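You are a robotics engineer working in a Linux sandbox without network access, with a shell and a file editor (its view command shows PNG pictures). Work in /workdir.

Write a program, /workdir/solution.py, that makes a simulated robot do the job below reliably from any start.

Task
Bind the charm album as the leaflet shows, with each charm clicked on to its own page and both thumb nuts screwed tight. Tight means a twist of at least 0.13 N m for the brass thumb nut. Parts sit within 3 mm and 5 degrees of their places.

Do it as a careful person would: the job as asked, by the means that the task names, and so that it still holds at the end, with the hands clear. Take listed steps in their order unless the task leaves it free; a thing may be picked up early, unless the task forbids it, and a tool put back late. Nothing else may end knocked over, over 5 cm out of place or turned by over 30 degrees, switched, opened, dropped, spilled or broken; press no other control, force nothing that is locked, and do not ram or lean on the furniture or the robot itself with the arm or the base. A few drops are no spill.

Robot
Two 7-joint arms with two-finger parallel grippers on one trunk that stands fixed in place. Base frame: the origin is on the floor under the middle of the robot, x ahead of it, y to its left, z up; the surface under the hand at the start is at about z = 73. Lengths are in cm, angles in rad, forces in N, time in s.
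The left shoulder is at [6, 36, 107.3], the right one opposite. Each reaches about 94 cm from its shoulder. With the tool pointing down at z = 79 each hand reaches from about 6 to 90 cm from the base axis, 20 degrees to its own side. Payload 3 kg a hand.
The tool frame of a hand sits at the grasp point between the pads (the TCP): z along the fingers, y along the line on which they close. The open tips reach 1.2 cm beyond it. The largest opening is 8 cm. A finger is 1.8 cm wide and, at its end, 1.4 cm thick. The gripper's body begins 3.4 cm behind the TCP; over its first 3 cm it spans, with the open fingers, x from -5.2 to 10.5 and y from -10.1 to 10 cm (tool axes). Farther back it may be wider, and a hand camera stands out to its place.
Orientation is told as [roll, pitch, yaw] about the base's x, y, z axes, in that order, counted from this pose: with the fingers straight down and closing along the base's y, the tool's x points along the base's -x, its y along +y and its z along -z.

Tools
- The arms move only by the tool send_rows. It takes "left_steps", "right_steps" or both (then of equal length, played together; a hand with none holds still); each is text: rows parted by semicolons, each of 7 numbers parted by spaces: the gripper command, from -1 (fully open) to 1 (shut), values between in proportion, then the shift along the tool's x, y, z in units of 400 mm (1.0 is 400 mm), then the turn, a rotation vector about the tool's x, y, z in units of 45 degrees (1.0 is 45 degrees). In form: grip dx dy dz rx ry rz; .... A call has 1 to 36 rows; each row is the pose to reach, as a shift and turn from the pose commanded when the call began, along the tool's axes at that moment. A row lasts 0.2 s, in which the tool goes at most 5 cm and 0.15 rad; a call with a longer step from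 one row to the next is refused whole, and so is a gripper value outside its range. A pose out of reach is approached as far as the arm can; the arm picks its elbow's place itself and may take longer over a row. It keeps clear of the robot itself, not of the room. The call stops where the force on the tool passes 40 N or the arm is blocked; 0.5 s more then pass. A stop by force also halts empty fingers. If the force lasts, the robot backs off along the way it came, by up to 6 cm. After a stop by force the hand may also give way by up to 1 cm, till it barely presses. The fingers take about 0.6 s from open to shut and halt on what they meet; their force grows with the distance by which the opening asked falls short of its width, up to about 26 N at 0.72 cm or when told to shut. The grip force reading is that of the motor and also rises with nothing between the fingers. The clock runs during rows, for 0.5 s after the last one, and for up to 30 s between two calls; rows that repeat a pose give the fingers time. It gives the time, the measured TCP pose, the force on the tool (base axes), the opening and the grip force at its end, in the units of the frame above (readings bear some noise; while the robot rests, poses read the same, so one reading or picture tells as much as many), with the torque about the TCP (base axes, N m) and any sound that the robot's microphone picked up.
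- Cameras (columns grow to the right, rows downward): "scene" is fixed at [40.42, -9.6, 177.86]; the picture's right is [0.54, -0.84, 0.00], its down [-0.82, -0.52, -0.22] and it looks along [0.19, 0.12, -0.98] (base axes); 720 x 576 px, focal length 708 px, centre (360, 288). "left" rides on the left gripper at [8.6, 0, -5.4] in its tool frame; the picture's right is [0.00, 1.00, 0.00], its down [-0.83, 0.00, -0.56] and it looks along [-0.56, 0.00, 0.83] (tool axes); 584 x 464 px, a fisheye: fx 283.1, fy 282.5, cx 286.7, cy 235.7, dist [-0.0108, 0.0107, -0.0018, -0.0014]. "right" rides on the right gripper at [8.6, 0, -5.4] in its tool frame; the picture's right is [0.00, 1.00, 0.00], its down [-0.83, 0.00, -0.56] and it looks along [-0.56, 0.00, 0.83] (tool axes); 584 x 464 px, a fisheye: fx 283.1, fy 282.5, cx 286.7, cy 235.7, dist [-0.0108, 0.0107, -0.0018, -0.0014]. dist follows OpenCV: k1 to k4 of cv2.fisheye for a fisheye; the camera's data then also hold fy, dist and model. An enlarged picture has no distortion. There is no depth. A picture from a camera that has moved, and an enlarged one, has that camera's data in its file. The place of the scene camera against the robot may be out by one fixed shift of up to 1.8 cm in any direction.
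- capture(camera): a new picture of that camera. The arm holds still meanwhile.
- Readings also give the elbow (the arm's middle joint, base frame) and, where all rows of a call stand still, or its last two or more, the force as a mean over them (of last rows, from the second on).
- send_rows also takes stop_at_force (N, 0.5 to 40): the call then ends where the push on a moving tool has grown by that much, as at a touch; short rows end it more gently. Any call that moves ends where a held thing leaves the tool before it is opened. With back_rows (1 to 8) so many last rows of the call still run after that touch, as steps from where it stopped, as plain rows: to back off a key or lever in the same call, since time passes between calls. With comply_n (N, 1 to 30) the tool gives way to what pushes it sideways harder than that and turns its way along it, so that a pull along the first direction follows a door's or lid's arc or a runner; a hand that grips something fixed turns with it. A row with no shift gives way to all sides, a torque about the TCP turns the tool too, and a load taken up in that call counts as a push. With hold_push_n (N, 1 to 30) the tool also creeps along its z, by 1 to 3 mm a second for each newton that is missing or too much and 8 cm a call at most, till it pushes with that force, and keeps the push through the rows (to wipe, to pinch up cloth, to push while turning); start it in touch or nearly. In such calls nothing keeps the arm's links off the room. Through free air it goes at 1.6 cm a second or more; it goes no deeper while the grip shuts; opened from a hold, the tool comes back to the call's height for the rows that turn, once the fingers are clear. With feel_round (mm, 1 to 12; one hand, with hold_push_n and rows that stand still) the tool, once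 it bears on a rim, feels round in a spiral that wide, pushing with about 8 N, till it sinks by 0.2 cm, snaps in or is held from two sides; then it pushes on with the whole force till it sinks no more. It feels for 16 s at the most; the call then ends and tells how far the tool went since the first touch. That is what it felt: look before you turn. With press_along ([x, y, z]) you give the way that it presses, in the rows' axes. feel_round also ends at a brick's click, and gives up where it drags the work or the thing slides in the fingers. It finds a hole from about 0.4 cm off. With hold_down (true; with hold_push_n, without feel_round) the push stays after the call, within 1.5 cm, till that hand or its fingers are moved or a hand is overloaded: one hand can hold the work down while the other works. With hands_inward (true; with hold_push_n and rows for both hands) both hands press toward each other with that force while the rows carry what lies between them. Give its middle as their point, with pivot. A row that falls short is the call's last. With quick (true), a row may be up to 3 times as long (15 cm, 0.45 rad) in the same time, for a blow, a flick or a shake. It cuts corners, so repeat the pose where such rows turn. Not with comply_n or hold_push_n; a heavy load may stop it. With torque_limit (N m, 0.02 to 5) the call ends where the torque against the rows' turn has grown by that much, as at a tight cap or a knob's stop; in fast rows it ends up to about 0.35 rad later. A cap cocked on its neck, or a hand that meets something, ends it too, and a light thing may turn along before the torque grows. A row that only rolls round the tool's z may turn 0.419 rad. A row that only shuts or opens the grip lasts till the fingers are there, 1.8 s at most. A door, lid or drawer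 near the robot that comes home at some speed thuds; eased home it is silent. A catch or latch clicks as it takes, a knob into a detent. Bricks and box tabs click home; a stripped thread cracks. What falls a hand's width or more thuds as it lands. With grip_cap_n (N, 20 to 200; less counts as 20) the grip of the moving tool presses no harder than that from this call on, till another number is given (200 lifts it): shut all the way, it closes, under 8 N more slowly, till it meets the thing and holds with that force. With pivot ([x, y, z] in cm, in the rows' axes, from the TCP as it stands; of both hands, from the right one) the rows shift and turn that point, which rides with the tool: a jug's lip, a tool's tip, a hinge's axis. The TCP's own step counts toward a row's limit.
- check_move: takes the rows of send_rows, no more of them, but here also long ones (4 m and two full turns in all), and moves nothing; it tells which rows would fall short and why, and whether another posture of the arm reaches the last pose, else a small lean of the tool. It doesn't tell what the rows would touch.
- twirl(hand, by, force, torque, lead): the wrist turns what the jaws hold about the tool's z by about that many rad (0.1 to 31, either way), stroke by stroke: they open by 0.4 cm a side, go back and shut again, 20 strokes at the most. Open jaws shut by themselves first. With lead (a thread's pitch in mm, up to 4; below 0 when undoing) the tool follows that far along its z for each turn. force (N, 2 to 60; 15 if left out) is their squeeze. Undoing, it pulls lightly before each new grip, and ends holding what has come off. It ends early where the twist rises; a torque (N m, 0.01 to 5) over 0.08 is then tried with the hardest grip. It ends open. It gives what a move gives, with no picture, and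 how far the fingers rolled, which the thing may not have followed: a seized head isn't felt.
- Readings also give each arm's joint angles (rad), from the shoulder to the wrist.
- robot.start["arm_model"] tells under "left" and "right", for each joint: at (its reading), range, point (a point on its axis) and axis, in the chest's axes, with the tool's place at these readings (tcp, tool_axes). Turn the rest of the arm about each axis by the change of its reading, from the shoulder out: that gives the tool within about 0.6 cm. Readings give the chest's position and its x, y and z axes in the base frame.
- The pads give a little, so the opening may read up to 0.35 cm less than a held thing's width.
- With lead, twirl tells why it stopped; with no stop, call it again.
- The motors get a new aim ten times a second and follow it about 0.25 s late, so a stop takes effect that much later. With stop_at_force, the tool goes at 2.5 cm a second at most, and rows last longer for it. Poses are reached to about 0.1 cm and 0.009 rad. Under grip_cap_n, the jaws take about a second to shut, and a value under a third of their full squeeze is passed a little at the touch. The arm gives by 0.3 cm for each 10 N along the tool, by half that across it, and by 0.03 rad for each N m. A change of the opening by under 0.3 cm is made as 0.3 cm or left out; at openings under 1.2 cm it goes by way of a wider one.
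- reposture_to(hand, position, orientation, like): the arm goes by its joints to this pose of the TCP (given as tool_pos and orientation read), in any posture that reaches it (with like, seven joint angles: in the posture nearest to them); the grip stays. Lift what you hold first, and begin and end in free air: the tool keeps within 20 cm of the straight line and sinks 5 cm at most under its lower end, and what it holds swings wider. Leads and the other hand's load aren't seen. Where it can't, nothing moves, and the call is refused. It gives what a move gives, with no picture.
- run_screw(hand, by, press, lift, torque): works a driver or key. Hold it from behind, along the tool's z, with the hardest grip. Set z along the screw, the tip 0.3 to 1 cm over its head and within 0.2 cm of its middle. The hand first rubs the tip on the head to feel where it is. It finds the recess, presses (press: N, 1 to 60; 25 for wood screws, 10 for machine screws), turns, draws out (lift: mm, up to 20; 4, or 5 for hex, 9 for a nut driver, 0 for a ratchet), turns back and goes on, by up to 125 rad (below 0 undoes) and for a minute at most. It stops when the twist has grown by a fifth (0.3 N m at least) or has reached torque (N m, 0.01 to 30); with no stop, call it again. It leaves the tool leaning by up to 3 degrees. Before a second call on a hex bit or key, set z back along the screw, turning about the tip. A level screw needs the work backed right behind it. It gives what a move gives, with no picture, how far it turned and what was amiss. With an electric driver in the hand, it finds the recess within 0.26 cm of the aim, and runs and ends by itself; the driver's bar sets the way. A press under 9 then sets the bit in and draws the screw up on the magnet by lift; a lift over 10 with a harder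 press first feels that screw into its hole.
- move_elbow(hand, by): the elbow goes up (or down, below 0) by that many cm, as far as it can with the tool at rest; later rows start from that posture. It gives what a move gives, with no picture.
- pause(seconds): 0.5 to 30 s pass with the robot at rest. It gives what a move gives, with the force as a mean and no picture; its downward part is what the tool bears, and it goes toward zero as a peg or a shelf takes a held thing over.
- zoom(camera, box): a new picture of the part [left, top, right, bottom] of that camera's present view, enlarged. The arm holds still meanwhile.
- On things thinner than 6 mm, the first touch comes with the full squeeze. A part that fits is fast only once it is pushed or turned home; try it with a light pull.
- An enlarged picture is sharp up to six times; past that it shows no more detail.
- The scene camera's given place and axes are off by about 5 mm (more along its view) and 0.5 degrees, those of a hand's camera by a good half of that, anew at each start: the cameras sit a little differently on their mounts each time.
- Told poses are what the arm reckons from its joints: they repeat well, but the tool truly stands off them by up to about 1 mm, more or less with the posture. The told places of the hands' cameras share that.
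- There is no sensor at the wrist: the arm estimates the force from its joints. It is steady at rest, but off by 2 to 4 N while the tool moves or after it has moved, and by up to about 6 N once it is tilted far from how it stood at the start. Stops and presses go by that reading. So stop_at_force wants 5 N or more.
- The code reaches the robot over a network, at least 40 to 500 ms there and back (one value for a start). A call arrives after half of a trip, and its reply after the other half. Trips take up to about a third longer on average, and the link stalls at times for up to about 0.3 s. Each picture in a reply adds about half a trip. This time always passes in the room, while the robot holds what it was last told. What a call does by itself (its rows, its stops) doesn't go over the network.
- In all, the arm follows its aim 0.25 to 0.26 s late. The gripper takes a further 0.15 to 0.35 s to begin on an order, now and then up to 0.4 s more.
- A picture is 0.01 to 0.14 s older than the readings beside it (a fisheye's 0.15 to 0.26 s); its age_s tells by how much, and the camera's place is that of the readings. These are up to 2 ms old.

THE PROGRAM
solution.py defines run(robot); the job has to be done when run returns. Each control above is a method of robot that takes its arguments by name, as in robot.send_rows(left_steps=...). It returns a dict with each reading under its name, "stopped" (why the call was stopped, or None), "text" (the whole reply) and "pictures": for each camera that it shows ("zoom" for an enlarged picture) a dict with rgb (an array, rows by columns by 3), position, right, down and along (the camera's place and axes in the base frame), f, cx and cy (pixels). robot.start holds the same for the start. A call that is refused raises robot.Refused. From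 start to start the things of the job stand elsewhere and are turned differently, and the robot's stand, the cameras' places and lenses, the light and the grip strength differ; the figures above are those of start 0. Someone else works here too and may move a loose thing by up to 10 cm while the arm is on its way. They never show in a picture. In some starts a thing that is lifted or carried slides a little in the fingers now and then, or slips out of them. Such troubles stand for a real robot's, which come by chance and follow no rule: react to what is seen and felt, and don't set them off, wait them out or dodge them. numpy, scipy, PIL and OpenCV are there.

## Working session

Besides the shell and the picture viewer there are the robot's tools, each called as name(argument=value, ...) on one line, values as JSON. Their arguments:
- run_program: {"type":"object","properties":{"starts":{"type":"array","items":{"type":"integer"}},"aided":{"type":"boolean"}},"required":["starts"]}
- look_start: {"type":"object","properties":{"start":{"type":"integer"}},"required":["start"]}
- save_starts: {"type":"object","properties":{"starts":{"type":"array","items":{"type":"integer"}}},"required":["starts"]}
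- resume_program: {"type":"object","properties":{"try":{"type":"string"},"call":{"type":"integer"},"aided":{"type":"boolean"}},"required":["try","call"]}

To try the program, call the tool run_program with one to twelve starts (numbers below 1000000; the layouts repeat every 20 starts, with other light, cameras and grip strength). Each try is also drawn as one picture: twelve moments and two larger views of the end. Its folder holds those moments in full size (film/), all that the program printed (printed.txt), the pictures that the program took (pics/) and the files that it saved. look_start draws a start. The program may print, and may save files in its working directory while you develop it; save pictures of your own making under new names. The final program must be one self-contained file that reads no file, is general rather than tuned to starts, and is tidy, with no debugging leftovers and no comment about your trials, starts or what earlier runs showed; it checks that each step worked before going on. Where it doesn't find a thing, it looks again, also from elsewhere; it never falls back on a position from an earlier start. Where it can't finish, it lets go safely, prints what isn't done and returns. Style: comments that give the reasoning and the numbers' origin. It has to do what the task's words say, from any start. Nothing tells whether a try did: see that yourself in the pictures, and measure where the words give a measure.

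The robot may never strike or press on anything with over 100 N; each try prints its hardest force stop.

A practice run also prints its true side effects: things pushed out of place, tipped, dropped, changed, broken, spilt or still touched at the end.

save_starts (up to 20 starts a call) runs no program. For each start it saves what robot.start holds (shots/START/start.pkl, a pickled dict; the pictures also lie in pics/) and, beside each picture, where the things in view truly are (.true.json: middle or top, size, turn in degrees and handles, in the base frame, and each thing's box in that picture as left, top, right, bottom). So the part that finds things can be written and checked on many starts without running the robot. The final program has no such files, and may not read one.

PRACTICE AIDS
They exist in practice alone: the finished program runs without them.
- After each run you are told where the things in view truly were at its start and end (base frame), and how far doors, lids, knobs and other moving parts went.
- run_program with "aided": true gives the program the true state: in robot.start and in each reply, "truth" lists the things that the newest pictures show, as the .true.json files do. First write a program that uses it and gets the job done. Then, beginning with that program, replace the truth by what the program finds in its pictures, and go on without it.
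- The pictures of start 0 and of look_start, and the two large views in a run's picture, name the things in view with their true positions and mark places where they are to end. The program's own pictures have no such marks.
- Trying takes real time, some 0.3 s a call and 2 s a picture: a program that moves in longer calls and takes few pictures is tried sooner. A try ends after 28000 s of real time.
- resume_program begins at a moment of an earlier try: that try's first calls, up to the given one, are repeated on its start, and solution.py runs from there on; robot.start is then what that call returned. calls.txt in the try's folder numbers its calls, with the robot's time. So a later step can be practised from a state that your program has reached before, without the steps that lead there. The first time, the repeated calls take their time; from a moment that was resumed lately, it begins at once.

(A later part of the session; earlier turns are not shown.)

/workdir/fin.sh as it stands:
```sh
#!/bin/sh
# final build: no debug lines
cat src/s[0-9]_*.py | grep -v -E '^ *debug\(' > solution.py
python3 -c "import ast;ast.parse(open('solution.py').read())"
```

```bash
cd /workdir && sed -n 945,1380p solution.py
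```

```text
# tool: the pose at which the jaws shut; width: the part between them; spare: the room on each side before;
# load: the part's pose in the tool's frame once the jaws have squared it up.
Grasp = namedtuple("Grasp", "cost hand tool width spare load")
LEANS = (0, 10, -10, 20, -20, 30, -30, 40, -40)
# Places (x, z) on the pad at which the middle of a part's wall may lie. The pad spans 1.8 by 1.7 cm.
BITES = grid(span(0.6, 0.2), [0], np.arange(0.35, 1.11, 0.05))
# Opening of each jaw on letting go.
RELEASE = 0.3


def is_flat(frame):
    return tilt(frame) < 4


def upright(frame):
    return frame if frame[2, 2] >= 0 else frame @ turn("x", 180)


def leant(yaw, lean, roll=0):
    """The tool turned by yaw, its closing line sloped by roll, and leant about that line."""
    return turn("z", yaw) @ DOWN @ turn("x", roll) @ turn("y", lean)


def strain(hand, tool):
    """The cost of a pose near the end of the arm's reach or the wrist's range, where it is least exact."""
    return max(0.0, hand.stretch(tool) - 66) / 2 + (hand.wrist(tool)[1] / 130) ** 4


def best_bite(part, terrain, turned, pinch):
    """Sets the turned tool on a pinch (a frame whose x runs through both walls) as deep as there is room."""
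    shape, rotation, middle = part.shape, turned[:3, :3], pinch[:3, 3]
    half = (apply(inv(pinch), part.solid())[:, 0]).max()
    width = 2 * np.abs((part.solid() - middle) @ rotation[:, 1]).max()
    walls = BITES + np.array([[1], [-1]])[:, None] * (half * pinch[:3, 0] @ rotation) * (1, 0, 1)
    fits = ((np.abs(walls[..., 0]) < 0.65) & (np.abs(walls[..., 2] - 0.35) < 0.76)).all(0)
    costs = 4 * norm(walls - (0, 0, 0.35), axis=2).max(0) + 2 * np.abs(BITES[:, 0])
    places = middle - BITES @ rotation.T
    usual = middle - 0.8 * rotation[:, 2]
    fits &= places[:, 2] > usual[2] + terrain.body_lift(pose(usual, rotation))
    if is_flat(part.frame):
        # On the album the tips have to stay over what the part is put on; beside a page there is room.
        lowest = places[:, 2] + (finger_skin(width) @ rotation[2]).min()
        under = {PAGE: -0.55 - 3 * abs(rotation[2, 1]), STRIP: 0.08, NUT: 0.24}.get(shape, 0.14)
        fits &= lowest > middle[2] - shape.thick / 2 + under
    options = []
    for spare, price in ((0.7, 0.0), (0.4, 1.0), (0.2, 3.0)):
        sunk = terrain.sunk(places[fits][:, None] + finger_skin(width, spare) @ rotation.T, terrain.tight)
        options += [(cost + price, place, spare) for cost, place, depth in zip(costs[fits], places[fits], sunk)
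                    if depth < (-0.03 if shape is PAGE else -0.08)]
        if options:
            break
    if not options:
        return None
    cost, place, spare = min(options, key=lambda option: option[0])
    tool = pose(place, rotation)
    held = inv(tool) @ pinch
    # The jaws square a part up unless it lies so askew that they meet it beyond its diagonal.
    askew = np.cross(held[:3, 0], (0, np.sign(held[1, 0]), 0))
    if norm(askew) < shape.thick / (2 * half):
        held = twist(np.r_[held[:3, 3], askew]) @ pose(rotation=held[:3, :3])
    return Grasp(cost, None, tool, width, spare, held @ inv(pinch) @ part.frame)


def wall_grasps(part, hands, terrain):
    """Grasps by two opposite walls, for a hand still to be chosen."""
    for angle, offset, firm in part.shape.pinches:
        pinch = part.frame @ turn("z", angle) @ pose((0, offset, 0))
        slope = np.degrees(np.arcsin(pinch[2, 0]))
        # The hand is 20 cm wide and stands 4.6 cm over its tips, so it can follow a slope up to 18 degrees.
        follow = np.clip(slope, -18, 18)
        if abs(slope - follow) > 18 * (part.shape is STRIP and not firm):
            continue
        price = abs(slope) / 5 + (0 if firm else 3 + abs(offset) / 2)
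        # Rolled a little, a hand that takes a page gains room from the leaflet.
        rolls = (0, 5, -5) if part.shape is PAGE and firm else [0]
        for side, lean, roll in grid((1, -1), LEANS[:-2] if part.shape is PAGE else LEANS, rolls):
            turned = leant(heading(pinch) + 90 * side, lean, follow * side + roll)
            near = pose(pinch[:3, 3]) @ turned @ pose((0, 0, -0.8))
            able = any(hand.reaches(near) for hand in hands) and terrain.body_lift(near) < 0.6
            grasp = able and best_bite(part, terrain, turned, pinch)
            # A page that rises toward the hand's camera would blind it.
            if grasp and not (grasp.load[0, 3] > 2 and grasp.load[2, 3] < -0.5):
                yield grasp._replace(cost=grasp.cost + price + (lean / 20) ** 2 + abs(roll))


def pin_grasps(page):
    """A page whose edges are hemmed in can be lifted by its pin, with the tips square to it and just over it."""
    for yaw in range(0, 360, 15):
        held = pose((PIN_X, 0, PAGE.thick / 2 + 0.05 + TIP)) @ turn("z", yaw) @ DOWN
        tool = page.frame @ held
        yield Grasp(9 + 10 * abs(tool[2, 1]), None, tool, PIN_WIDTH, 0.6, inv(held))


def grasps(part, hands, terrain):
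    """The ways to take a part that touch nothing else, cheapest first."""
    found = []
    for grasp in [*wall_grasps(part, hands, terrain), *(pin_grasps(part) if part.shape is PAGE else ())]:
        if terrain.lift(grasp.tool, grasp.width, grasp.spare) < 0:
            again = sum(np.less(apart(grasp.tool, tool), (1.5, 25)).all() for tool in part.failed)
            found += [grasp._replace(cost=grasp.cost + 4 * again + strain(hand, grasp.tool), hand=hand)
                      for hand in hands if hand.reaches(grasp.tool)]
    return sorted(found, key=lambda grasp: grasp.cost)


def entry(part):
    """How high over its seat a part is when it first meets the posts or the pin."""
    return PIN_HEIGHT if part.page else POST_HEIGHT - part.seat[2, 3] + part.shape.thick / 2


def placing(part, hand, load, width, seat, terrain):
    """The best way to bring a held part to its seat, or None.

    Gives the cost, the tool's pose with the part on the seat, and how far over that the hand has to let
    go because its body would meet the posts. Once past their ledge, a strip or a page slides down by
    itself; a charm or a nut has to be brought all the way.
    """
    shape = part.shape
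    most = np.clip(entry(part) - LEDGE - 0.4, 0.65, 2.2) if len(shape.holes) > 1 else 0.0
    if shape is NUT and (tilt(load) > 3 or norm(load[:2, 3]) > 0.2):
        return None
    if shape is PAGE and abs(apply(inv(load), (0, 0, 0.4))[0] - SPINE_X) > 1.2:
        return None
    # Seen edge on by the hand's camera, under 14 degrees at its 10 cm, a part can't be measured.
    if abs((inv(load) @ hand.mount)[2, 3]) < 2.5:
        return None
    options = []
    for spin in np.arange(0, 360, shape.period or 15):
        tool = seat @ turn("z", spin) @ inv(load if load[2, 2] < 0 or shape.sided else load @ turn("x", 180))
        if tool[2, 2] > -0.7 or abs(tool[2, 1]) > 0.15 or not hand.reaches(tool):
            continue
        short = max(0.0, terrain.lift(tool, width, RELEASE))
        if short <= most:
            turning = apart(hand.tool, tool)[1] / 60 if hand.part else 0.0
            options.append((strain(hand, tool) + short + terrain.crowding(tool) + turning, tool, short))
    return min(options, key=lambda option: option[0], default=None)


def levelling(load):
    """The best lean at which to let a held part go over the board, and its tilt then.

    Beyond 24 degrees one way the hand's camera would meet the board, beyond 40 the other way its back.
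    """
    options = [(lean, tilt(leant(0, lean) @ load)) for lean in range(-24, 41, 2)]
    return min(options, key=lambda option: option[1] + option[0] ** 2 / 200)


def direct_plans(part, seat, terrain, options):
    """Those of the grasps from which the part can go straight to its seat, with the cost of that added."""
    best = np.inf
    for grasp in options:
        if grasp.cost > best:
            break
        way = placing(part, grasp.hand, grasp.load, grasp.width, seat, terrain)
        if way:
            best = min(best, grasp.cost + way[0])
            yield grasp._replace(cost=grasp.cost + way[0])


def plans(part, hands, seat, terrain):
    """Grasps for a part, best first.

    One after which it has to be laid down and taken anew costs 8 more, and 12 on top if it then shows its back.
    """
    options = grasps(part, hands, terrain)
    found = list(direct_plans(part, seat, terrain, options[:60]))
    for grasp in options[:40]:
        if found and grasp.cost + 8 > min(other.cost for other in found):
            break
        # From 35 degrees even a nut, the tallest part, still falls on to its face.
        left = levelling(grasp.load)[1]
        if left < 35:
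            more = 20 * (part.shape is PAGE) + 12 * (part.shape.sided and grasp.load[2, 2] > 0)
            found.append(grasp._replace(cost=grasp.cost + 8 + left / 10 + more))
    return sorted(found, key=lambda grasp: grasp.cost)


def way_out(part, grasp, bench):
    """The sideways shift that a part needs before it can rise, as when it lies under a page's corner."""
    terrain = bench.terrain(without=[part])
    roofs = Terrain(bench.board, [page.solid() for page in bench.loose() if page.shape is PAGE and page is not part])
    top = at_height(part.solid()[:, :2], part.solid()[:, 2].max())
    for shift in at_height(np.vstack([(0, 0)] + [polar(far, np.arange(0, 360, 30)) for far in (0.4, 0.8, 1.3, 2)])):
        if roofs.sunk(top + shift, roofs.tight) < 0 and terrain.lift(pose(shift) @ grasp.tool, grasp.width) < 0:
            return shift
    return np.zeros(3)


def resting_places(part, hand, bench):
    """Where the hand can lay its part on the board with room for the fingers all round, nearest first.

    Each is the tool's pose on letting go, and the part's pose once it has fallen flat.
    """
    terrain, shape = bench.terrain(), part.shape
    places = apply(bench.board, grid(span(36, 2), np.arange(-14, 8, 1.5), [BOARD_Z]))
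    room = grid(*[np.linspace(-half, half, int(4 * half)) for half in shape.box()[:2] + 2.2], [0.1 - shape.thick / 2])
    # In front of the album a part stays easy to get at, even if someone moves it.
    front, lean = apply(bench.board, (0, -10, 0)), levelling(hand.load)[0]
    options = []
    for yaw in range(0, 360, 30):
        held = leant(yaw, lean) @ hand.load
        fallen = turn("z", heading(held)) @ turn("x", 180 * (held[2, 2] < 0))
        # The part's lowest corner comes to 0.1 cm over the board.
        height = 0.1 - (shape.solid @ held[2, :3]).min()
        around = places[:, None] + UP * shape.thick / 2 + apply(upright(fallen), room)
        for place in places[terrain.sunk(around, terrain.tight) < 0]:
            tool = pose(place + UP * height - held[:3, 3]) @ leant(yaw, lean)
            cost = norm(place - hand.tool[:3, 3]) / 20 + norm(place - front) / 10 + strain(hand, tool)
            options.append((cost + apart(tool, hand.tool)[1] / 90, tool, pose(place + UP * shape.thick / 2) @ fallen))
    for _, tool, frame in sorted(options, key=lambda option: option[0]):
        lift = terrain.lift(tool, hand.width, RELEASE) + 0.1
        if lift < 0.9 and hand.reaches(tool) and bench.bears(shape, frame):
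            yield raised(tool, max(0.0, lift)), frame


def lanes(part, hands, bench, terrain):
    """Straight ways along which a part can slide: the direction, the length, the end and a cost for each."""
    solid, middle = part.solid(), part.frame[:3, 3]
    low = max(solid[:, 2].min(), bench.board[2, 3] + TABLE_Z)
    # It can slide over what it rests on now, as the board's edge, and down from there; never up.
    outline = at_height(solid[:, :2], max(low, *map(bench.floor, solid)) + 0.2)
    ring = at_height(polar(part.shape.radius + 2, np.arange(0, 360, 15)))

    def barred(points):
        cells = terrain.cells(points)
        return np.mean(terrain.heights[cells[:, 0], cells[:, 1]] > points[:, 2])

    for angle, far in grid(np.arange(0, 360, 22.5), (2, 3.5, 5.5, 8.5)):
        way = at_height(polar(1, [angle]))[0]
        end = np.r_[(middle + far * way)[:2], bench.floor(middle + far * way) + 0.2]
        # The table may end 6 cm from the board.
        inside = apply(inv(bench.board), end)[:2]
        if (end[2] > low + 0.6 or (inside < BOARD_LOW - 3.5).any() or (inside > BOARD_HIGH + 3.5).any()
                or barred(at_height(solid[:, :2] + far * way[:2], end[2]))
                or any(barred(outline + gone * way) > barred(outline) for gone in np.arange(0.5, far, 0.5))):
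            continue
        lying = copy(part)
        lying.frame = levelled(pose(far * way) @ part.frame, bench.floor(end) + part.shape.thick / 2)
        yield way, far, end, far / 4 + 8 * barred(end + ring) + 6 * (not grasps(lying, hands, terrain))


def stroke(part, hand, terrain, turned, shift, way, far):
    """A cost and the turned tool's poses before and after it has pushed a part that far, shift cm off centre."""
    solid, middle = part.solid() - part.frame[:3, 3], part.frame[:3, 3]
    axes = np.array([way, np.cross(UP, way), UP])
    # Of the shut fingers' end, 1.8 by 2.8 cm, what counts is the lowest half centimetre.
    fingers = finger_skin(SHUT) @ turned[:3, :3].T @ axes.T
    tips = fingers[fingers[:, 2] < fingers[:, 2].min() + 0.5]
    front = tips[tips[:, 0] > tips[:, 0].max() - 0.2]
    along, aside, heights = (solid @ axes.T).T
    before = np.abs(aside - shift) < max(0.5, np.ptp(front[:, 1]) / 2)
    if not before.any():
        return None
    offset = along.min() - 0.5 - front[:, 0].max(), shift - front[:, 1].mean(), heights.min() - tips[:, 2].min()
    start, lane = pose(middle + offset @ axes) @ turned, along[before].min() - along.min() + 0.5 + far
    if not (hand.reaches(start, 0.7) and hand.reaches(pose(lane * way) @ start, 0.7)) or terrain.body_lift(start) > 2:
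        return None
    lift = 0.15 + max(terrain.lift(pose(gone * way) @ start, SHUT) for gone in np.linspace(0, lane, 3 + int(lane)))
    lift = max(lift, np.ptp(heights) - 0.7)
    bite = heights[before & (along < 0.3)].max(initial=-np.inf) - (offset[2] + lift + front[:, 2].min())
    if bite < 0.25:
        return None
    # Pushed squarely on a wall a part goes straight; one that stands falls, where across it would roll.
    askew = along[before].min() - along.min() + abs(np.cross(way, part.frame[:3, 2])[2])
    # A charm that stands should fall on its back.
    onto_face = part.shape.sided * max(0.0, way @ part.frame[:3, 2])
    cost = 3 * askew + 8 * onto_face - np.ptp(front[:, 1]) / 2 - 2 * bite + strain(hand, start)
    return cost, raised(start, lift), pose(lane * way) @ raised(start, lift)


def shoves(part, hands, bench):
    """Ways to push a part with the shut fingertips till it lies flat and free, best first.

    Each is the hand, the tool's poses at the start and the end, and the place that the part is pushed to.
    The hand leans only where it has to, as between the album and the leaflet or at the end of its reach,
    and pushes off centre only where that fails too, as beside the jig.
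    """
    terrain, options = bench.terrain(without=[part]), []
    free = list(lanes(part, hands, bench, terrain))
    for stances in (STILL, grid(span(30, 7.5), span(16, 8), [0]), grid(span(30, 10), [0], (-1.1, -0.7, 0.7, 1.1))):
        for (way, far, end, cost), hand in product(free, hands):
            for (lean, roll, shift), yaw in product(stances, range(0, 360, 90)):
                turned = leant(np.degrees(np.arctan2(way[1], way[0])) + yaw, lean, roll)
                push = stroke(part, hand, terrain, turned, shift, way, far)
                if push:
                    options.append((cost + push[0] + tilt(turned) / 10, hand, *push[1:], end))
        if options:
            break
    return [option[1:] for option in sorted(options, key=lambda option: option[0])]


# --------------------------------------------------------------------------- finding things

def outline(corners, frame):
    ends = apply(frame, at_height(corners))
    return list(zip(ends, np.roll(ends, -1, 0)))


# The board's rim with the back cover and the pages on their rails; a page that is gone does little harm.
BOARD_EDGES = Lines(outline(block(BOARD_LOW, BOARD_HIGH)[[0, 1, 3, 2]], pose(UP * BOARD_Z))
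                    + outline(PAGE.corners, np.eye(4))
                    + [edge for rails in RAILS.values() for edge in outline(PAGE.corners, raised(rails, 0.15))], 1.0)
# The leaflet's foot and sides, and the printed lines between its panels.
LEAFLET_EDGES = Lines(apply(turn("x", LEAFLET_SLOPE), np.array(
    [((-21.2, y, 0), (21.2, y, 0)) for y in (0, 0.7, 9.4)]
    + [((x, 0, 0), (x, 18, 0)) for x in (-21.2, -20.2, -12.1, -4.0, 8.1, 20.3, 21.2)])), 0.6)


def coloured(view, colour, greys):
    """A mask of the picture's places that have that colour."""
    tones = view.tones(greys)
    mask = np.zeros(tones[0].shape, bool)
    for ranges in COLOURS[colour]:
        mask |= np.all([(tone >= low) & (tone <= high)
                        for tone, low, high in zip(tones, ranges[::2], ranges[1::2])], 0)
    if colour == "white":
        # The table is nearly as light, so white has to stand out from any longer patch or band through it.
        size = int(5 * view.scale(greys.mean(0))) | 1
        ground = np.max([cv2.morphologyEx(tones[2], cv2.MORPH_OPEN, line.astype(np.uint8)) for line in
                         (np.ones((1, size)), np.ones((size, 1)), np.eye(size), np.eye(size)[::-1])], 0)
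        mask &= tones[2] - ground > 0.15
    return mask.astype(np.float32)


def colour_map(views, colour, places, greys, known=()):
    """Which of the places (rows x columns x 3) some view shows in that colour, apart from known solids."""
    result = np.zeros(places.shape[:2], np.float32)
    for view in views:
        mask = coloured(view, colour, greys)
        for solid in known:
            hull = cv2.convexHull(np.clip(view.project(solid), -3000, 3000).astype(np.int32))
            cv2.fillConvexPoly(mask, hull, 0)
            cv2.polylines(mask, [hull], True, 0, 1 + int(0.5 * view.scale(solid.mean(0))))
        spots = view.project(places)
        seen = cv2.remap(mask, spots.astype(np.float32), None, cv2.INTER_LINEAR, borderValue=0)
        result = np.maximum(result, seen)
    return result


def sheet(xs, ys, z):
    return grid(xs, ys, [z]).reshape(len(xs), len(ys), 3)


def find_board(views, table):
    """The board's pose to a centimetre or so, from the pattern of its four bright pages; or None."""
    cell = 0.5
    places = sheet(np.arange(15, 115, cell), np.arange(-75, 75, cell), table - TABLE_Z + RAILS_Z + PAGE.thick)
    greys = places[::8, ::8].reshape(-1, 3)
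    maps = {colour: cv2.blur(colour_map(views, colour, places, greys), (25, 12))
            for colour in ("blue", "yellow", "green", "pink")}
    best = (0.0, None)
    for yaw in span(30, 1) - 90:
        total = sum(np.roll(maps[colour], -np.rint(apply(turn("z", yaw), RAILS[colour][:3, 3])[:2] / cell).astype(int),
                            (0, 1)) for colour in maps)
        at = np.unravel_index(total.argmax(), total.shape)
        if total[at] > best[0]:
            best = total[at], pose((*(places[at][:2] - (cell / 2, 0)), table - TABLE_Z)) @ turn("z", yaw)
    # A whole page counts about 0.8, so this asks for more than two of them.
    return best[1] if best[0] > 1.8 else None


def fit_board(views, board):
    frames = [raised(board, z) @ turn("z", yaw) for z, yaw in grid(span(0.3, 0.3), span(2, 0.5))]
    frame, share = locate(BOARD_EDGES, views, frames, grid(span(1.6, 0.2), span(1.6, 0.2), [0]),
                          LEVEL * (1, 1, 5, 0.01, 0.01, 1), 0.2, 2)
    return frame if share > 0.5 else None


def align(view, board):
    """Shifts an overview's camera till the board is where it should be: from there, 0.3 degrees make 0.2 cm."""
    doubt = np.array([0.3, 0.3, 1e-3, 1e-4, 1e-4, 0.005])
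    frame, share = refine(BOARD_EDGES, [view], board, doubt, (0.4, 0.3) + REACHES)
    if share > 0.4:
        view.camera = board @ inv(frame) @ view.camera


def fit_leaflet(views, board):
    frames = [board @ pose((x, y, LEAFLET_Z)) @ turn("z", yaw)
              for x, y, yaw in grid(span(12, 4), BOARD_HIGH[1] + np.array([2, 6]), span(10, 1))]
    frame, share = locate(LEAFLET_EDGES, views, frames, grid(span(2, 0.25), span(2, 0.25), [0]),
                          LEVEL * (1, 1, 0.1, 0.01, 0.01, 1), 0.25, 10)
    return frame if share > 0.45 else None


def facing(part, frame, views, greys):
    """A part's pose, but turned over if it is a charm and the views show that its z is on its back."""
    votes = 0.0
    for view in views if part.page else ():
        eye = apply(inv(frame), view.camera[:3, 3])
        spots = apply(frame, at_height(polar(0.7, np.arange(0, 360, 15)), np.sign(eye[2]) * part.shape.thick / 2))
        shown = view.shows(spots)
        if abs(eye[2]) > 0.15 * norm(eye) and shown.mean() > 0.4:
            hue, saturation, _ = (sample(tone, view.project(spots[shown])[None]) for tone in view.tones(greys))
            # In light or shade wood has hue 61 to 64 and saturation 0.5 to 0.7; gold, the nearest, 69 and 0.7 up.
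            bare = np.mean((np.abs(hue - 62) < 5.5) & (np.abs(saturation - 0.58) < 0.2)) > 0.4
            votes += eye[2] / norm(eye) * (-1 if bare else 1)
    return frame if votes >= 0 else frame @ turn("x", 180)


def fit_loose(bench, part, views, place, reach, close=False):
    """Fits a part within reach (cm) of a place: lying flat on the board or the table, or else any way up.

    Gives its pose, the share of its edge that fits, the share of its face that has its colour, and
    whether it is the flat fit.
    """
    shape = part.shape
    around = place + shape.radius * np.vstack([np.eye(3), -np.eye(3)])
    views = sorted((view for view in views if view.shows(around).mean() > 0.6),
                   key=lambda view: norm(view.camera[:2, 3] - place[:2]))[:2]
    if not views:
        return None, 0.0, 0.0, False
    masks = [[coloured(view, colour, bench.greys()) for colour in part.colours] for view in views]

    def fill(frame, colours=None):
        face = apply(frame, shape.solid * (0.75, 0.75, 0.5))
        return np.mean([np.max([sample(mask, view.project(face)[None]) for mask in some[:colours]], 0)
                        for some, view in zip(masks, views)])

    frames = spins(shape, pose((*place[:2], bench.floor(place) + shape.thick / 2)))
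    flat, flat_share = locate(shape, views, frames, grid(span(reach, 0.12), span(reach, 0.12), [0]), LEVEL, 0.12)
    borne = bench.bears(shape, flat)
    flat = levelled(flat, bench.floor(flat[:3, 3]) + shape.thick / 2)
    if not borne or flat_share < (0.8 if close else 0.7):
        step = 0.15 if close and shape is not PAGE else 0.2
        shifts = grid(span(reach, step), span(reach, step), span(1.0, 1.5 * step))
        # Seen edge on, a rim is easily taken for the board's edge, so the colour has a say too.
        frame, share = locate(shape, views, any_way_up(shape, place, 2.5 * step), shifts, LOOSE, step, 8,
                              bonus=lambda frame: 0.6 * fill(frame))
        for _ in range(2 * close):
            frame, share = max((frame, share), refine(shape, views, frame, LOOSE, (0.3, 0.25) + REACHES),
                               key=lambda fit: fit[1])
        # A charm on edge also fits a strip's end, so what shows of it as bare wood counts against it.
        share -= 0.3 * (fill(frame) - fill(frame, 1))
        if not borne or share > flat_share + 0.05:
            return facing(part, upright(frame), views, bench.greys()), share, fill(frame), False
    return facing(part, flat, views, bench.greys()), flat_share, fill(flat), True
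```

```bash
cd /workdir && sed -n 1380,1720p solution.py
```

```text
    return facing(part, flat, views, bench.greys()), flat_share, fill(flat), True


def fit_seated(part, seat, views):
    """Fits a part on or over its seat. Gives its pose and the share of its edge that fits.

    A strip or a page may hang on the posts, a page then with its far end down.
    """
    shape = part.shape
    frames = [seat @ turn("z", yaw) for yaw in (span(2, 1) if shape is PAGE else [0])]
    if len(shape.holes) > 1:
        holes = pose((shape.holes[0, 0], 0, 0))
        frames += [raised(seat, height) @ holes @ turn("y", droop) @ inv(holes)
                   for height in np.arange(0.2, entry(part) + 0.3, 0.2)
                   for droop in (np.arange(0, min(7 * height, 20) + 1, 1.5) if shape is PAGE else [0])]
    return locate(shape, views, frames, grid(span(0.3, 0.1), span(0.3, 0.1), [0]),
                  np.array([0.15, 0.15, 0.15, 0.03, 0.03, 0.2]), guess=seat)


def sightings(bench, views, lost, colour, height):
    """Fits of the lost parts to the patches of one colour: (score, name, pose, whether flat) each.

    Pages and the album, whose print has the parts' colours, are left out, unless a height (in the
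    board's frame) is given at which to look on top of things.
    """
    cell = 0.2
    xs = np.arange(BOARD_LOW[0] - 8, BOARD_HIGH[0] + 12, cell)
    ys = np.arange(BOARD_LOW[1] - 6, BOARD_HIGH[1] + 10, cell)
    places = apply(bench.board, sheet(xs, ys, BOARD_Z + 0.4 if height is None else height))
    known = [part.solid() for part in bench.parts if part.frame is not None
             and (height is None or colour in part.colours and not part.bound)]
    known += [np.vstack(bench.leaflet_solids()[::20])] + (bench.fixtures() if height is None else [])
    seen = colour_map(views, colour, places, bench.greys(), known)
    kinds = {part.name: part for part in lost}.values()
    radius = max(part.shape.radius for part in kinds)
    fits = []
    for _ in range(len(lost) + 3):
        cover = cv2.blur(seen, (25, 25) if radius == PAGE.radius else (7, 7))
        at = np.unravel_index(cover.argmax(), cover.shape)
        if cover[at] < 0.25 or sum(fit[0] > 1.1 for fit in fits) >= len(lost):
            break
        # The middle of the patch round that peak is the first guess of the part's middle.
        away = norm(places - places[at], axis=2)
        place = np.average(places.reshape(-1, 3), 0, (seen * (away < 1.3 * radius)).ravel())
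        frame, share, fill, flat, part = max(((*fit_loose(bench, part, views, place, 0.8 + radius / 4), part)
                                              for part in kinds), key=lambda fit: fit[1] + 0.1 * fit[3])
        if share > 0.5 and fill > 0.3 and bench.admits(part.shape, frame):
            doubted = any(norm(frame[:3, 3] - place) < 2 for place in bench.doubted)
            fits.append((share + 0.1 * flat + 0.2 * fill - 0.4 * doubted, part.name, frame, flat))
            seen[(np.abs(apply(inv(frame), places)) < part.shape.box() + (0.8, 0.8, 2.0)).all(2)] = 0
        seen[away < 1.2] = 0
    return fits


def find_parts(bench, views, height=None):
    """Looks for the lost parts, first by colour, then by shape. Poor fits wait till all colours are tried."""
    def lost():
        return sorted((part for part in bench.parts if part.frame is None and not part.held),
                      key=lambda part: part.last is None)

    def settle(least):
        for score, name, frame, flat in sorted(fits, key=lambda fit: -fit[0]):
            part = next((part for part in lost() if part.name == name), None)
            if part and score > least and all(apart(other.frame, frame)[0] > 1.4 for other in bench.loose()
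                                              if (other.shape is PAGE) == (part.shape is PAGE)):
                part.frame, part.rough = frame, not flat

    for view in views:
        align(view, bench.board)
    fits = []
    for colour in dict.fromkeys(part.colour for part in bench.parts):
        wanted = [part for part in lost() if colour in part.colours]
        if wanted:
            fits += sightings(bench, views, wanted, colour, height)
            settle(1.0)
    settle(0.0)


# --------------------------------------------------------------------------- moving and looking

class Arms:
    """The two hands over the bench. One works at a time; the other waits at its own side."""

    def __init__(self, robot):
        self.hands = [Hand(robot, "left"), Hand(robot, "right")]
        self.bench = Bench()

    def nearest(self, tool):
        """The hand for that pose: the one at work while it reaches, else the nearer."""
        return min(self.hands, key=lambda hand: (not hand.reaches(tool), hand.stretch(tool) - 10 * hand.is_out()))

    def clearance(self, hand, tool, terrain):
        gaps = hand.gap, hand.gap if hand.part else hand.opening
        lift = terrain.lift(tool, min(gaps), abs(gaps[1] - gaps[0]) / 2)
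        if hand.part:
            lift = max(lift, terrain.sunk(apply(tool @ hand.load, hand.part.shape.solid), terrain.wide))
        return -lift

    def rise(self, hand, least=0.0, **options):
        """Goes straight up, by least cm or more, till the hand and its load are clear of everything."""
        height = max(least, 1.6 - self.clearance(hand, hand.tool, self.bench.terrain()))
        if height > 0 or options:
            hand.move(raised(hand.tool, height), step=1.5, **options)

    def travel(self, hand, goal):
        """Goes up, across and down, 1.5 cm over everything and no higher, so what slips out falls little."""
        for other in self.hands:
            # An arm whose first joint has swung past 1.7 of its 2.9 rad goes home too, to unwind there.
            due = abs(hand.joints[0]) > 1.7 if other is hand else other.is_out() and not other.part
            if due and goal is not hand.home:
                self.travel(other, other.home)
        # Once the arm has been stopped or has fallen short, it allows for something that isn't on the map.
        terrain, headroom = self.bench.terrain(), 4.0 if hand.beyond else 1.5
        stops = [hand.tool] + hand.way([goal], 3.5, 0.135)
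        fine = [hand.tool] + hand.way(stops[1:], 0.9, 0.04)
        needs = np.array([tool[2, 3] + max(0.0, headroom - self.clearance(hand, tool, terrain)) for tool in fine])
        reach = len(fine) // (len(stops) - 1) + 1
        for i, at in enumerate(np.linspace(0, len(fine) - 1, len(stops)).round().astype(int)):
            near = slice(max(0, at - reach), at + reach + 1)
            low = [need for need, tool in zip(needs[near], fine[near]) if need > tool[2, 3]]
            stops[i] = raised(stops[i], max(low + [stops[i][2, 3]]) - stops[i][2, 3])
        # The arm cuts corners, so it dwells at the top of a climb and of a descent.
        first = [stops[0]] * 2 if stops[0][2, 3] > hand.tool[2, 3] + 0.1 else []
        last = [stops[-1], goal] if stops[-1][2, 3] > goal[2, 3] + 0.1 else []
        # A picture is a quarter second old, so the arm also rests a little at its goal.
        stopped = hand.move(*first, *stops[1:], *last, goal, goal)
        if not stopped and np.greater(apart(hand.tool, goal), (0.4, 2)).any():
            stopped = hand.move(goal, goal)
        if goal is hand.home and not stopped:
            hand.unwind()
        hand.check_grip()
        if stopped or np.greater(apart(hand.tool, goal), (0.7, 3)).any():
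            hand.beyond.append(goal)
            raise Trouble(f"the {hand.side} arm didn't get to its goal: {stopped or 'it fell short'}")

    def vantages(self, hand, points, stance):
        """Poses of the tool, turned as in stance, from which its camera sees the points; with their costs."""
        middle = (points.max(0) + points.min(0)) / 2
        for offset in grid(span(10, 2), span(10, 2), (11, 14, 18, 24)):
            tool = pose(middle + offset - stance[:3, :3] @ hand.mount[:3, 3], stance[:3, :3])
            camera = tool @ hand.mount
            if -offset @ camera[:3, 2] > 0.67 * norm(offset) and hand.reaches(tool):
                # Some 20 degrees off the vertical a picture shows heights and still pins the place well.
                slant = np.degrees(np.arctan2(norm(offset[:2]), offset[2]))
                aside = np.degrees(np.arccos(-offset @ camera[:3, 2] / norm(offset)))
                view = View(hand.lens, camera, self.bench.screens() + hand.screens(tool))
                hidden = 1 - view.shows(points, 20).mean()
                yield 20 * hidden + abs(slant - 20) / 10 + aside / 30 + offset[2] / 4, tool

    def look(self, hand, points, margin):
        view = hand.look(points, margin)
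        view.screens += self.bench.screens()
        return view

    def looks(self, hand, points, stance, count, margin=0.8, needed=True):
        """Pictures of the points from count places some way apart, the tool turned as in stance if it can be."""
        terrain = self.bench.terrain()
        views, used, options = [], [], []
        for yaw in (0, 90, -90, 180):
            options += self.vantages(hand, points, turn("z", yaw) @ stance)
            while len(views) < count:
                options.sort(key=lambda option: option[0] + norm((option[1] - hand.tool)[:3, 3]) / 20)
                tool = next((tool for cost, tool in options if (cost < 16 or yaw == 180)
                             and all(norm(((tool - other) @ hand.mount)[:2, 3]) > 5 for other in used)
                             and self.clearance(hand, tool, terrain) > 1.5), None)
                if tool is None:
                    break
                used.append(tool)
                self.travel(hand, tool)
                views.append(self.look(hand, points, margin))
            if views:
                break
        if needed and not views:
            raise Trouble(f"the {hand.side} hand finds no place to look from")
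        return views

    def overview(self, x, y, hand=None):
        """A picture some 40 cm square round that place on the board, from 38 cm up; with its hand and pose."""
        tool = tool_pose(apply(self.bench.board, (x, y - 4, 32.3)), heading(self.bench.board) + 90)
        hand = hand or self.nearest(tool)
        self.travel(hand, tool)
        # This part of the fisheye's picture lies between straight down and the fingers.
        return hand.picture([147, 0, 427, 280]), hand, hand.tool

    # ----- the first survey

    def calibrate(self, hand, page):
        """Finds the true place of a hand's camera, which is told only to about half a centimetre."""
        shots = []
        for offset in ((0, 0, 11), (-6, 5, 11), (-6, -5, 14)):
            self.travel(hand, tool_pose(page.frame[:3, 3] + offset))
            shots.append((hand.look(page.solid(), 1.8), hand.tool))
        pads = pad_edges(hand.gap)
        sides = [View(hand.look(apply(hand.tool, (0, side * 4.6, 0.2)), 2.0).picture, hand.mount) for side in (1, -1)]
        shift, share = locate(pads, sides, [pose(p) for p in grid(*[span(1.2, 0.4)] * 3)],
                              grid(*[span(0.25, 0.05)] * 3), np.array([1, 1, 1, 0.01, 0.01, 0.01]), 0.05, 4)
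        mount = inv(shift) @ hand.mount
        for view, tool in shots:
            view.camera = tool @ mount
        frames = [raised(page.frame, z) @ turn("z", yaw) for z, yaw in grid(span(0.8, 0.4), span(3, 1))]
        lying, _ = locate(PAGE, [view for view, _ in shots], frames, grid(span(1.8, 0.1), span(1.8, 0.1), [0]),
                          LEVEL * (1, 1, 5, 1, 1, 1))
        mount, lying, fit = fit_mount(mount, pads, [(view, np.eye(4)) for view in sides],
                                      levelled(lying, lying[2, 3]), shots)
        if min(share, fit) < 0.7:
            return False
        hand.mount, page.frame = mount, lying
        return True

    def set_board(self, board):
        self.bench.board = self.bench.album = board
        for page in self.bench.pages:
            page.frame = board @ RAILS[page.colour]

    def spot_board(self):
        """Finds the board roughly in both fisheyes' whole pictures, taken from well over the leaflet's top."""
        for ahead in (54, 44, 64):
            for hand in self.hands:
                hand.move(tool_pose((ahead, 24 * hand.sign, TABLE_HEIGHT + 37)), step=3.5)
            board = find_board([hand.picture() for hand in self.hands], TABLE_HEIGHT)
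            if board is not None:
                return board
        raise Trouble("the board with the pages can't be found")

    def survey(self):
        """Calibrates both cameras, and finds the board, the leaflet and the loose parts."""
        bench = self.bench
        self.set_board(self.spot_board())
        shots, heights = [], []
        for hand in self.hands:
            shots += [self.overview(-x * hand.sign, -2, hand) for x in (11, 33)]
            # A black page's edges hardly show against their own shadow, so it is no good for this.
            near = sorted((page for page in bench.pages if page.colour != "black"),
                          key=lambda page: norm(page.frame[:3, 3] - hand.shoulder))[:2]
            page = next((page for page in near * 2 if self.calibrate(hand, page)), None)
            if page is None:
                raise Trouble(f"the {hand.side} camera can't be calibrated")
            heights.append(page.frame[2, 3] - RAILS[page.colour][2, 3])
        for view, hand, tool in shots:
            view.camera = tool @ hand.mount
        views = [view for view, _, _ in shots]
        board = fit_board(views, levelled(bench.board, np.mean(heights)))
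        if board is None:
            views += [self.overview(x, -6)[0] for x in (22, 0, -22)]
            board = fit_board(views, levelled(bench.board, np.mean(heights)))
        if board is None:
            raise Trouble("the board's edges can't be made out")
        self.set_board(levelled(board, np.mean(heights)))
        for view, hand, _ in shots[::2]:
            hand.cast = view.grey(bench.greys())
        bench.leaflet = fit_leaflet(views, bench.board)
        find_parts(bench, views)
        if any(part.frame is None for part in bench.parts):
            find_parts(bench, [self.overview(x, 2)[0] for x in (38, 20, 0, -20, -38)])

    # ----- single parts

    def inspect(self, part):
        """Takes a close look at a part that may lie askew. Says whether it is there."""
        place, stance = part.frame[:3, 3], turn("z", heading(self.bench.board) + 90) @ DOWN
        hand = self.nearest(pose(place + 8 * UP) @ stance)
        views = self.looks(hand, part.solid(), stance, 2, margin=2.2, needed=False)
        frame, share, fill, _ = fit_loose(self.bench, part, views, place, 1.8, close=True)
        if share < 0.45 or share + fill / 2 < 0.72 or not self.bench.admits(part.shape, frame):
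            self.bench.doubted.append(place)
            part.lose(place)
            return False
        part.frame, part.rough = frame, False
        return True

    def seek(self, part):
        """Looks for a lost part: round its last place, then all over; on the board, the pages and the album."""
        rounds = [[(x, y) for x in xs] for xs, y in (((-33, -11, 11, 33), -2), ((42, 22, 0, -22, -42), -7),
                                                     ((-27, -5, 5, 27), 3))]
        if part.last is not None:
            x, y, _ = apply(inv(self.bench.board), part.last)
            rounds.insert(0, [(x + aside, np.clip(y, -7, 3)) for aside in (-7, 7)])
        for places in rounds:
            views = [self.overview(*place)[0] for place in places]
            for height in (None, RAILS_Z + 0.7, self.bench.stack() + 0.6):
                find_parts(self.bench, views, height)
                if part.frame is not None and self.inspect(part):
                    return
        raise Trouble(f"the {part.name} can't be found")

    def sight(self, hand, part):
        """Measures a part anew from where the hand is, as someone may have moved it. Says whether it could."""
        view, shape = self.look(hand, part.solid(), 1.2), part.shape
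        frames = [part.frame @ turn("z", yaw) for yaw in span(4, 1 if shape is PAGE else 4)]
        doubt = LEVEL * (1, 1, 0.4, 1, 1, 1) if is_flat(part.frame) else np.repeat([0.15, 0.1], 3)
        frame, share = locate(shape, [view], frames, grid(span(0.6, 0.1), span(0.6, 0.1), [0]), doubt, guess=part.frame)
        seen = share > 0.6 and view.shows(part.solid()).mean() > 0.5
        if seen:
            part.frame = frame
        return seen

    def weigh_up(self, hand):
        """Measures how the held part sits between the pads, as it may have turned or slid there."""
        shape = hand.part.shape
        view = hand.look(apply(hand.tool @ hand.load, shape.solid), 1.0)
        view.screens.pop()
        load, share = held_fit(shape, view, hand.tool, hand.load)
        if share > 0.5:
            hand.load = inv(hand.tool) @ facing(hand.part, hand.tool @ load, [view], self.bench.greys())
        return share > 0.5

    def find_seat(self, hand, stance):
        """Measures what the held part goes on to: the back cover has play in its jig, and a page on the posts."""
        bench, page = self.bench, hand.part.page
        album = levelled(bench.album, bench.board[2, 3])
        if page:
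            shape, expected, doubt = PAGE, levelled(page.frame, (album @ page.seat)[2, 3]), LEVEL * (1, 1, 1, 4, 4, 1)
            points = apply(expected, PAGE.solid[PAGE.solid[:, 0] > -2])
            spine = pose((SPINE_X, 0, 0))
            frames = [expected @ spine @ turn("z", yaw) @ inv(spine) for yaw in span(3, 1.5)]
        else:
            feet = [foot for foot in PAGE.holes[:2]
                    if not any(nut.bound and np.allclose(nut.seat[:2, 3], foot) for nut in bench.nuts)]
            shape, expected = Posts(feet, bench.stack()), album @ pose(Posts.ORIGIN)
            # The jig keeps the album's heading better than two posts, only 4 cm apart, can tell it.
            doubt, frames = LEVEL * (1, 1, 1, 1, 1, 0.006), [expected]
            heights = np.linspace(max(bench.stack(), 2.5), POST_HEIGHT, 5)
            points = apply(album, np.vstack([at_height(feet, height) for height in heights]))
        views = self.looks(hand, points, stance, 2)
        frame, share = locate(shape, views, frames, grid(span(0.5, 0.05), span(0.5, 0.05), span(0.15, 0.05)),
                              doubt, 0.05, guess=expected)
        # Two views may disagree by a millimetre, which slanting ones turn into a wrong height and place.
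        # So the fit is moved half way to where each view alone puts it at the known height.
        alone = [refine(shape, [view], frame, doubt * (1, 1, 0.02, 1, 1, 1), REACHES, expected) for view in views]
        if max(share, min(fits for _, fits in alone)) < 0.45:
            raise Trouble(f"the place for the {hand.part.name} can't be made out")
        frame = frame @ twist(np.mean([untwist(inv(frame) @ one) * (fits > 0.6) for one, fits in alone], 0) / 2)
        if page:
            page.frame = levelled(frame, (frame @ hand.part.seat)[2, 3] - hand.part.seat[2, 3])
        else:
            bench.album = frame @ pose(-Posts.ORIGIN)


# --------------------------------------------------------------------------- the job

# Six ways round, each followed by its opposite, so that the loose back cover is not walked to one side.
```

```bash
cd /workdir && ./fin.sh && grep -n -i -E "debug|pickle|open\(|imwrite|truth" solution.py; md5sum solution.py; cp solution.py dev/final_035.py; wc -l solution.py
```

```text
d3acb93be512b70c792c806905bbefb2  solution.py
2191 solution.py
```

run_program(starts=[7001,7023,7045,7066])

```text
start 7001: the program ran to its end; ended at 1231 s after 423 calls; force stops 0; side effects: none; picture: runs/035_start7001/film.png
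truly, at the start (base frame, cm): spine strip middle [59.5, 26.7, 74.5], turned 145.0 degrees; blue tag page middle [64.0, -28.0, 75.5], turned -90.0 degrees; spine strip middle [39.5, 18.1, 74.5], turned -89.0 degrees; yellow tag page middle [54.5, 12.0, 75.5], turned -90.0 degrees; spine strip middle [45.2, 32.8, 74.3], turned 143.0 degrees; green tag page middle [45.0, -28.0, 75.5], turned -90.0 degrees; spine strip middle [66.1, -9.5, 74.5], turned -137.0 degrees; pink tag page middle [64.0, 12.0, 75.5], turned -90.0 degrees; spine strip middle [39.4, -12.6, 74.5], turned -121.0 degrees; black album cover middle [54.5, -28.0, 75.5], turned -90.0 degrees; gold ring charm middle [68.4, 18.8, 74.5], turned -118.0 degrees; purple flower charm middle [59.0, -19.9, 74.5], turned 169.0 degrees; white hexagon charm middle [63.1, 2.3, 74.5], turned -73.0 degrees; teal sun charm middle [39.0, 9.8, 74.5], turned -89.0 degrees; red cog charm middle [64.7, -41.3, 74.5], turned -129.0 degrees; brass thumb nut middle [52.0, -44.2, 74.6], turned 168.0 degrees
truly, at the end (base frame, cm): spine strip middle [56.1, -2.7, 76.2], turned 91.0 degrees; blue tag page middle [56.2, -8.0, 76.0], turned -89.0 degrees; spine strip middle [56.1, -2.7, 75.1], turned -90.0 degrees; yellow tag page middle [56.2, -8.0, 77.1], turned -89.0 degrees; spine strip middle [56.1, -2.7, 79.5], turned 89.0 degrees; green tag page middle [56.0, -8.0, 78.2], turned -91.0 degrees; spine strip middle [56.1, -2.7, 78.4], turned -91.0 degrees; pink tag page middle [55.9, -8.0, 79.2], turned -92.0 degrees; spine strip middle [56.0, -2.7, 77.3], turned -92.0 degrees; black album cover middle [56.0, -8.0, 80.4], turned -91.0 degrees; gold ring charm middle [56.2, -10.4, 76.2], turned -137.0 degrees; purple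 flower charm middle [56.2, -10.4, 77.3], turned 150.0 degrees; white hexagon charm middle [56.0, -10.4, 78.4], turned -92.0 degrees; teal sun charm middle [55.9, -10.4, 79.5], turned -95.0 degrees; red cog charm middle [55.9, -10.4, 80.7], turned -128.0 degrees; brass thumb nut middle [58.0, -2.7, 80.8], turned 131.0 degrees
The blue page is on its strip, and the gold ring has clicked on to it.
The yellow page is on its strip, and the purple flower has clicked on to it.
The green page is on its strip, and the white hexagon has clicked on to it.
Trying again: the spine strip doesn't go on.
Trying again: the teal sun has to be taken anew to go on the album.
The pink page is on its strip, and the teal sun has clicked on to it.
The black page is on its strip, and the red cog has clicked on to it.
A thumb nut is down on the album and bears 0.14 N m.
A thumb nut is down on the album and bears 0.14 N m.
The album is bound and both nuts are tight.

start 7023: the program ran to its end; ended at 1164 s after 443 calls; force stops 0; side effects: none; picture: runs/035_start7023/film.png
truly, at the start (base frame, cm): spine strip middle [54.1, 36.9, 74.5], turned -142.0 degrees; blue tag page middle [79.0, -18.0, 75.5], turned -90.0 degrees; spine strip middle [81.2, 7.6, 74.5], turned -36.0 degrees; yellow tag page middle [69.5, 22.0, 75.5], turned -90.0 degrees; spine strip middle [52.5, 13.2, 74.1], turned 26.0 degrees; green tag page middle [60.0, -18.0, 75.5], turned -90.0 degrees; spine strip middle [62.6, 32.6, 74.5], turned -99.0 degrees; pink tag page middle [79.0, 22.0, 75.5], turned -90.0 degrees; spine strip middle [60.3, 10.8, 74.5], turned 95.0 degrees; black album cover middle [69.5, -18.0, 75.5], turned -90.0 degrees; gold ring charm middle [64.6, 37.2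, 74.5], turned -34.0 degrees; purple flower charm middle [60.4, -30.9, 74.5], turned -44.0 degrees; white hexagon charm middle [81.7, 30.9, 74.5], turned 130.0 degrees; teal sun charm middle [79.1, 13.7, 74.5], turned -110.0 degrees; red cog charm middle [81.0, 1.1, 74.5], turned 80.0 degrees; brass thumb nut middle [58.2, 17.8, 74.6], turned -32.0 degrees
truly, at the end (base frame, cm): spine strip middle [71.1, 7.3, 78.4], turned 89.0 degrees; blue tag page middle [71.1, 2.0, 76.0], turned -90.0 degrees; spine strip middle [71.1, 7.3, 75.1], turned -91.0 degrees; yellow tag page middle [71.1, 2.0, 77.1], turned -90.0 degrees; spine strip middle [71.1, 7.3, 79.5], turned 90.0 degrees; green tag page middle [71.0, 1.9, 78.2], turned -91.0 degrees; spine strip middle [71.1, 7.3, 77.3], turned -91.0 degrees; pink tag page middle [71.0, 2.0, 79.3], turned -91.0 degrees; spine strip middle [71.1, 7.3, 76.2], turned 90.0 degrees; black album cover middle [71.1, 2.0, 80.4], turned -89.0 degrees; gold ring charm middle [71.1, -0.4, 76.2], turned -37.0 degrees; purple flower charm middle [71.1, -0.4, 77.3], turned -32.0 degrees; white hexagon charm middle [71.0, -0.5, 78.4], turned 149.0 degrees; teal sun charm middle [70.9, -0.4, 79.5], turned -121.0 degrees; red cog charm middle [71.1, -0.4, 80.7], turned 93.0 degrees; brass thumb nut middle [73.0, 7.3, 80.8], turned -54.0 degrees
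The blue page is on its strip, and the gold ring has clicked on to it.
Trying again: the purple flower is not in the right hand as it should be.
The yellow page is on its strip, and the purple flower has clicked on to it.
The green page is on its strip, and the white hexagon has clicked on to it.
The pink page is on its strip, and the teal sun has clicked on to it.
Trying again: the black page has to be taken anew to go on the album.
The black page is on its strip, and the red cog has clicked on to it.
A thumb nut is down on the album and bears 0.14 N m.
A thumb nut is down on the album and bears 0.14 N m.
The album is bound and both nuts are tight.

start 7045: the program ran to its end; ended at 1037 s after 391 calls; force stops 0; side effects: none; picture: runs/035_start7045/film.png
truly, at the start (base frame, cm): spine strip middle [77.5, 28.2, 74.5], turned 129.0 degrees; blue tag page middle [74.0, -23.0, 75.5], turned -90.0 degrees; spine strip middle [58.0, 36.7, 74.5], turned 135.0 degrees; yellow tag page middle [64.5, 17.0, 75.5], turned -90.0 degrees; spine strip middle [76.2, 6.5, 74.5], turned 159.0 degrees; green tag page middle [55.0, -23.0, 75.5], turned -90.0 degrees; spine strip middle [46.5, -4.0, 73.4], turned -180.0 degrees; pink tag page middle [74.0, 17.0, 75.5], turned -90.0 degrees; spine strip middle [50.6, 31.9, 74.5], turned 53.0 degrees; black album cover middle [64.5, -23.0, 75.5], turned -90.0 degrees; gold ring charm middle [56.5, 7.4, 74.5], turned -10.0 degrees; purple flower charm middle [69.4, -16.1, 74.5], turned -169.0 degrees; white hexagon charm middle [73.5, -1.0, 74.5], turned -51.0 degrees; teal sun charm middle [72.1, 35.0, 74.5], turned -95.0 degrees; red cog charm middle [49.2, -12.4, 74.5], turned -76.0 degrees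; brass thumb nut middle [54.2, -0.5, 74.6], turned -78.0 degrees
truly, at the end (base frame, cm): spine strip middle [66.1, 2.3, 76.2], turned 91.0 degrees; blue tag page middle [66.2, -3.0, 76.0], turned -89.0 degrees; spine strip middle [66.1, 2.3, 75.1], turned 90.0 degrees; yellow tag page middle [66.2, -3.0, 77.1], turned -89.0 degrees; spine strip middle [66.1, 2.3, 79.5], turned 90.0 degrees; green tag page middle [66.0, -3.0, 78.2], turned -91.0 degrees; spine strip middle [66.1, 2.3, 78.4], turned -90.0 degrees; pink tag page middle [66.1, -3.0, 79.2], turned -90.0 degrees; spine strip middle [66.0, 2.3, 77.3], turned 90.0 degrees; black album cover middle [66.1, -3.0, 80.4], turned -90.0 degrees; gold ring charm middle [66.3, -5.4, 76.2], turned -15.0 degrees; purple flower charm middle [66.3, -5.4, 77.3], turned -150.0 degrees; white hexagon charm middle [66.0, -5.4, 78.4], turned -31.0 degrees; teal sun charm middle [66.1, -5.4, 79.5], turned -82.0 degrees; red cog charm middle [66.1, -5.4, 80.7], turned -89.0 degrees; brass thumb nut middle [68.0, 2.3, 80.8], turned -115.0 degrees
The blue page is on its strip, and the gold ring has clicked on to it.
The yellow page is on its strip, and the purple flower has clicked on to it.
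The green page is on its strip, and the white hexagon has clicked on to it.
The pink page is on its strip, and the teal sun has clicked on to it.
The black page is on its strip, and the red cog has clicked on to it.
A thumb nut is down on the album and bears 0.14 N m.
A thumb nut is down on the album and bears 0.14 N m.
The album is bound and both nuts are tight.

start 7066: the program ran to its end; ended at 747 s after 436 calls; force stops 0; side effects: none; picture: runs/035_start7066/film.png
truly, at the start (base frame, cm): spine strip middle [62.8, 36.4, 74.5], turned 38.0 degrees; blue tag page middle [74.0, -18.0, 75.5], turned -90.0 degrees; spine strip middle [69.9, 12.0, 74.5], turned 123.0 degrees; yellow tag page middle [64.5, 22.0, 75.5], turned -90.0 degrees; spine strip middle [57.5, 27.9, 74.5], turned -140.0 degrees; green tag page middle [55.0, -18.0, 75.5], turned -90.0 degrees; spine strip middle [46.6, -8.5, 73.4], turned 1.0 degrees; pink tag page middle [74.0, 22.0, 75.5], turned -90.0 degrees; spine strip middle [76.5, -2.5, 74.5], turned -178.0 degrees; black album cover middle [64.5, -18.0, 75.5], turned -90.0 degrees; gold ring charm middle [72.5, 0.6, 74.5], turned 96.0 degrees; purple flower charm middle [51.7, -36.9, 74.5], turned -12.0 degrees; white hexagon charm middle [48.9, 21.9, 74.5], turned -141.0 degrees; teal sun charm middle [67.9, 40.9, 74.5], turned 96.0 degrees; red cog charm middle [67.6, -25.8, 74.5], turned 54.0 degrees; brass thumb nut middle [59.0, -3.4, 74.6], turned -5.0 degrees
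truly, at the end (base frame, cm): spine strip middle [66.1, 7.4, 76.2], turned -89.0 degrees; blue tag page middle [66.1, 2.1, 75.9], turned -89.0 degrees; spine strip middle [66.1, 7.4, 78.3], turned 90.0 degrees; yellow tag page middle [66.2, 2.0, 77.0], turned -89.0 degrees; spine strip middle [66.1, 7.3, 77.2], turned -89.0 degrees; green tag page middle [66.2, 2.1, 78.1], turned -89.0 degrees; spine strip middle [66.1, 7.4, 75.1], turned 90.0 degrees; pink tag page middle [66.1, 2.1, 79.2], turned -90.0 degrees; spine strip middle [66.1, 7.4, 79.4], turned 91.0 degrees; black album cover middle [51.3, 6.3, 74.6], turned -71.0 degrees; gold ring charm middle [66.2, -0.3, 76.2], turned 64.0 degrees; purple flower charm middle [66.3, -0.4, 77.2], turned 30.0 degrees; white hexagon charm middle [66.2, -0.3, 78.3], turned -149.0 degrees; teal sun charm middle [66.1, -0.3, 79.4], turned 91.0 degrees; red cog charm middle [52.0, 4.0, 74.9], turned 63.0 degrees; brass thumb nut middle [56.5, 2.0, 74.6], turned -7.0 degrees
The blue page is on its strip, and the gold ring has clicked on to it.
The yellow page is on its strip, and the purple flower has clicked on to it.
The green page is on its strip, and the white hexagon has clicked on to it.
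The pink page is on its strip, and the teal sun has clicked on to it.
Trying again: the red cog has come off again.
Trying again: the place for the red cog can't be made out.
Trying again: the place for the red cog can't be made out.
Trying again: the red cog has to be taken anew to go on the album.
Trying again: the place for the red cog can't be made out.
Trying again: the place for the red cog can't be made out.
Trying again: the red cog has to be taken anew to go on the album.
Trying again: the place for the red cog can't be made out.
Trying again: the place for the red cog can't be made out.
Trying again: the red cog has to be taken anew to go on the album.
Trying again: the place for the red cog can't be made out.
Trying again: the place for the red cog can't be made out.
Giving up: the place for the red cog can't be made out.
Not done: thumb nut, thumb nut, red cog.
```

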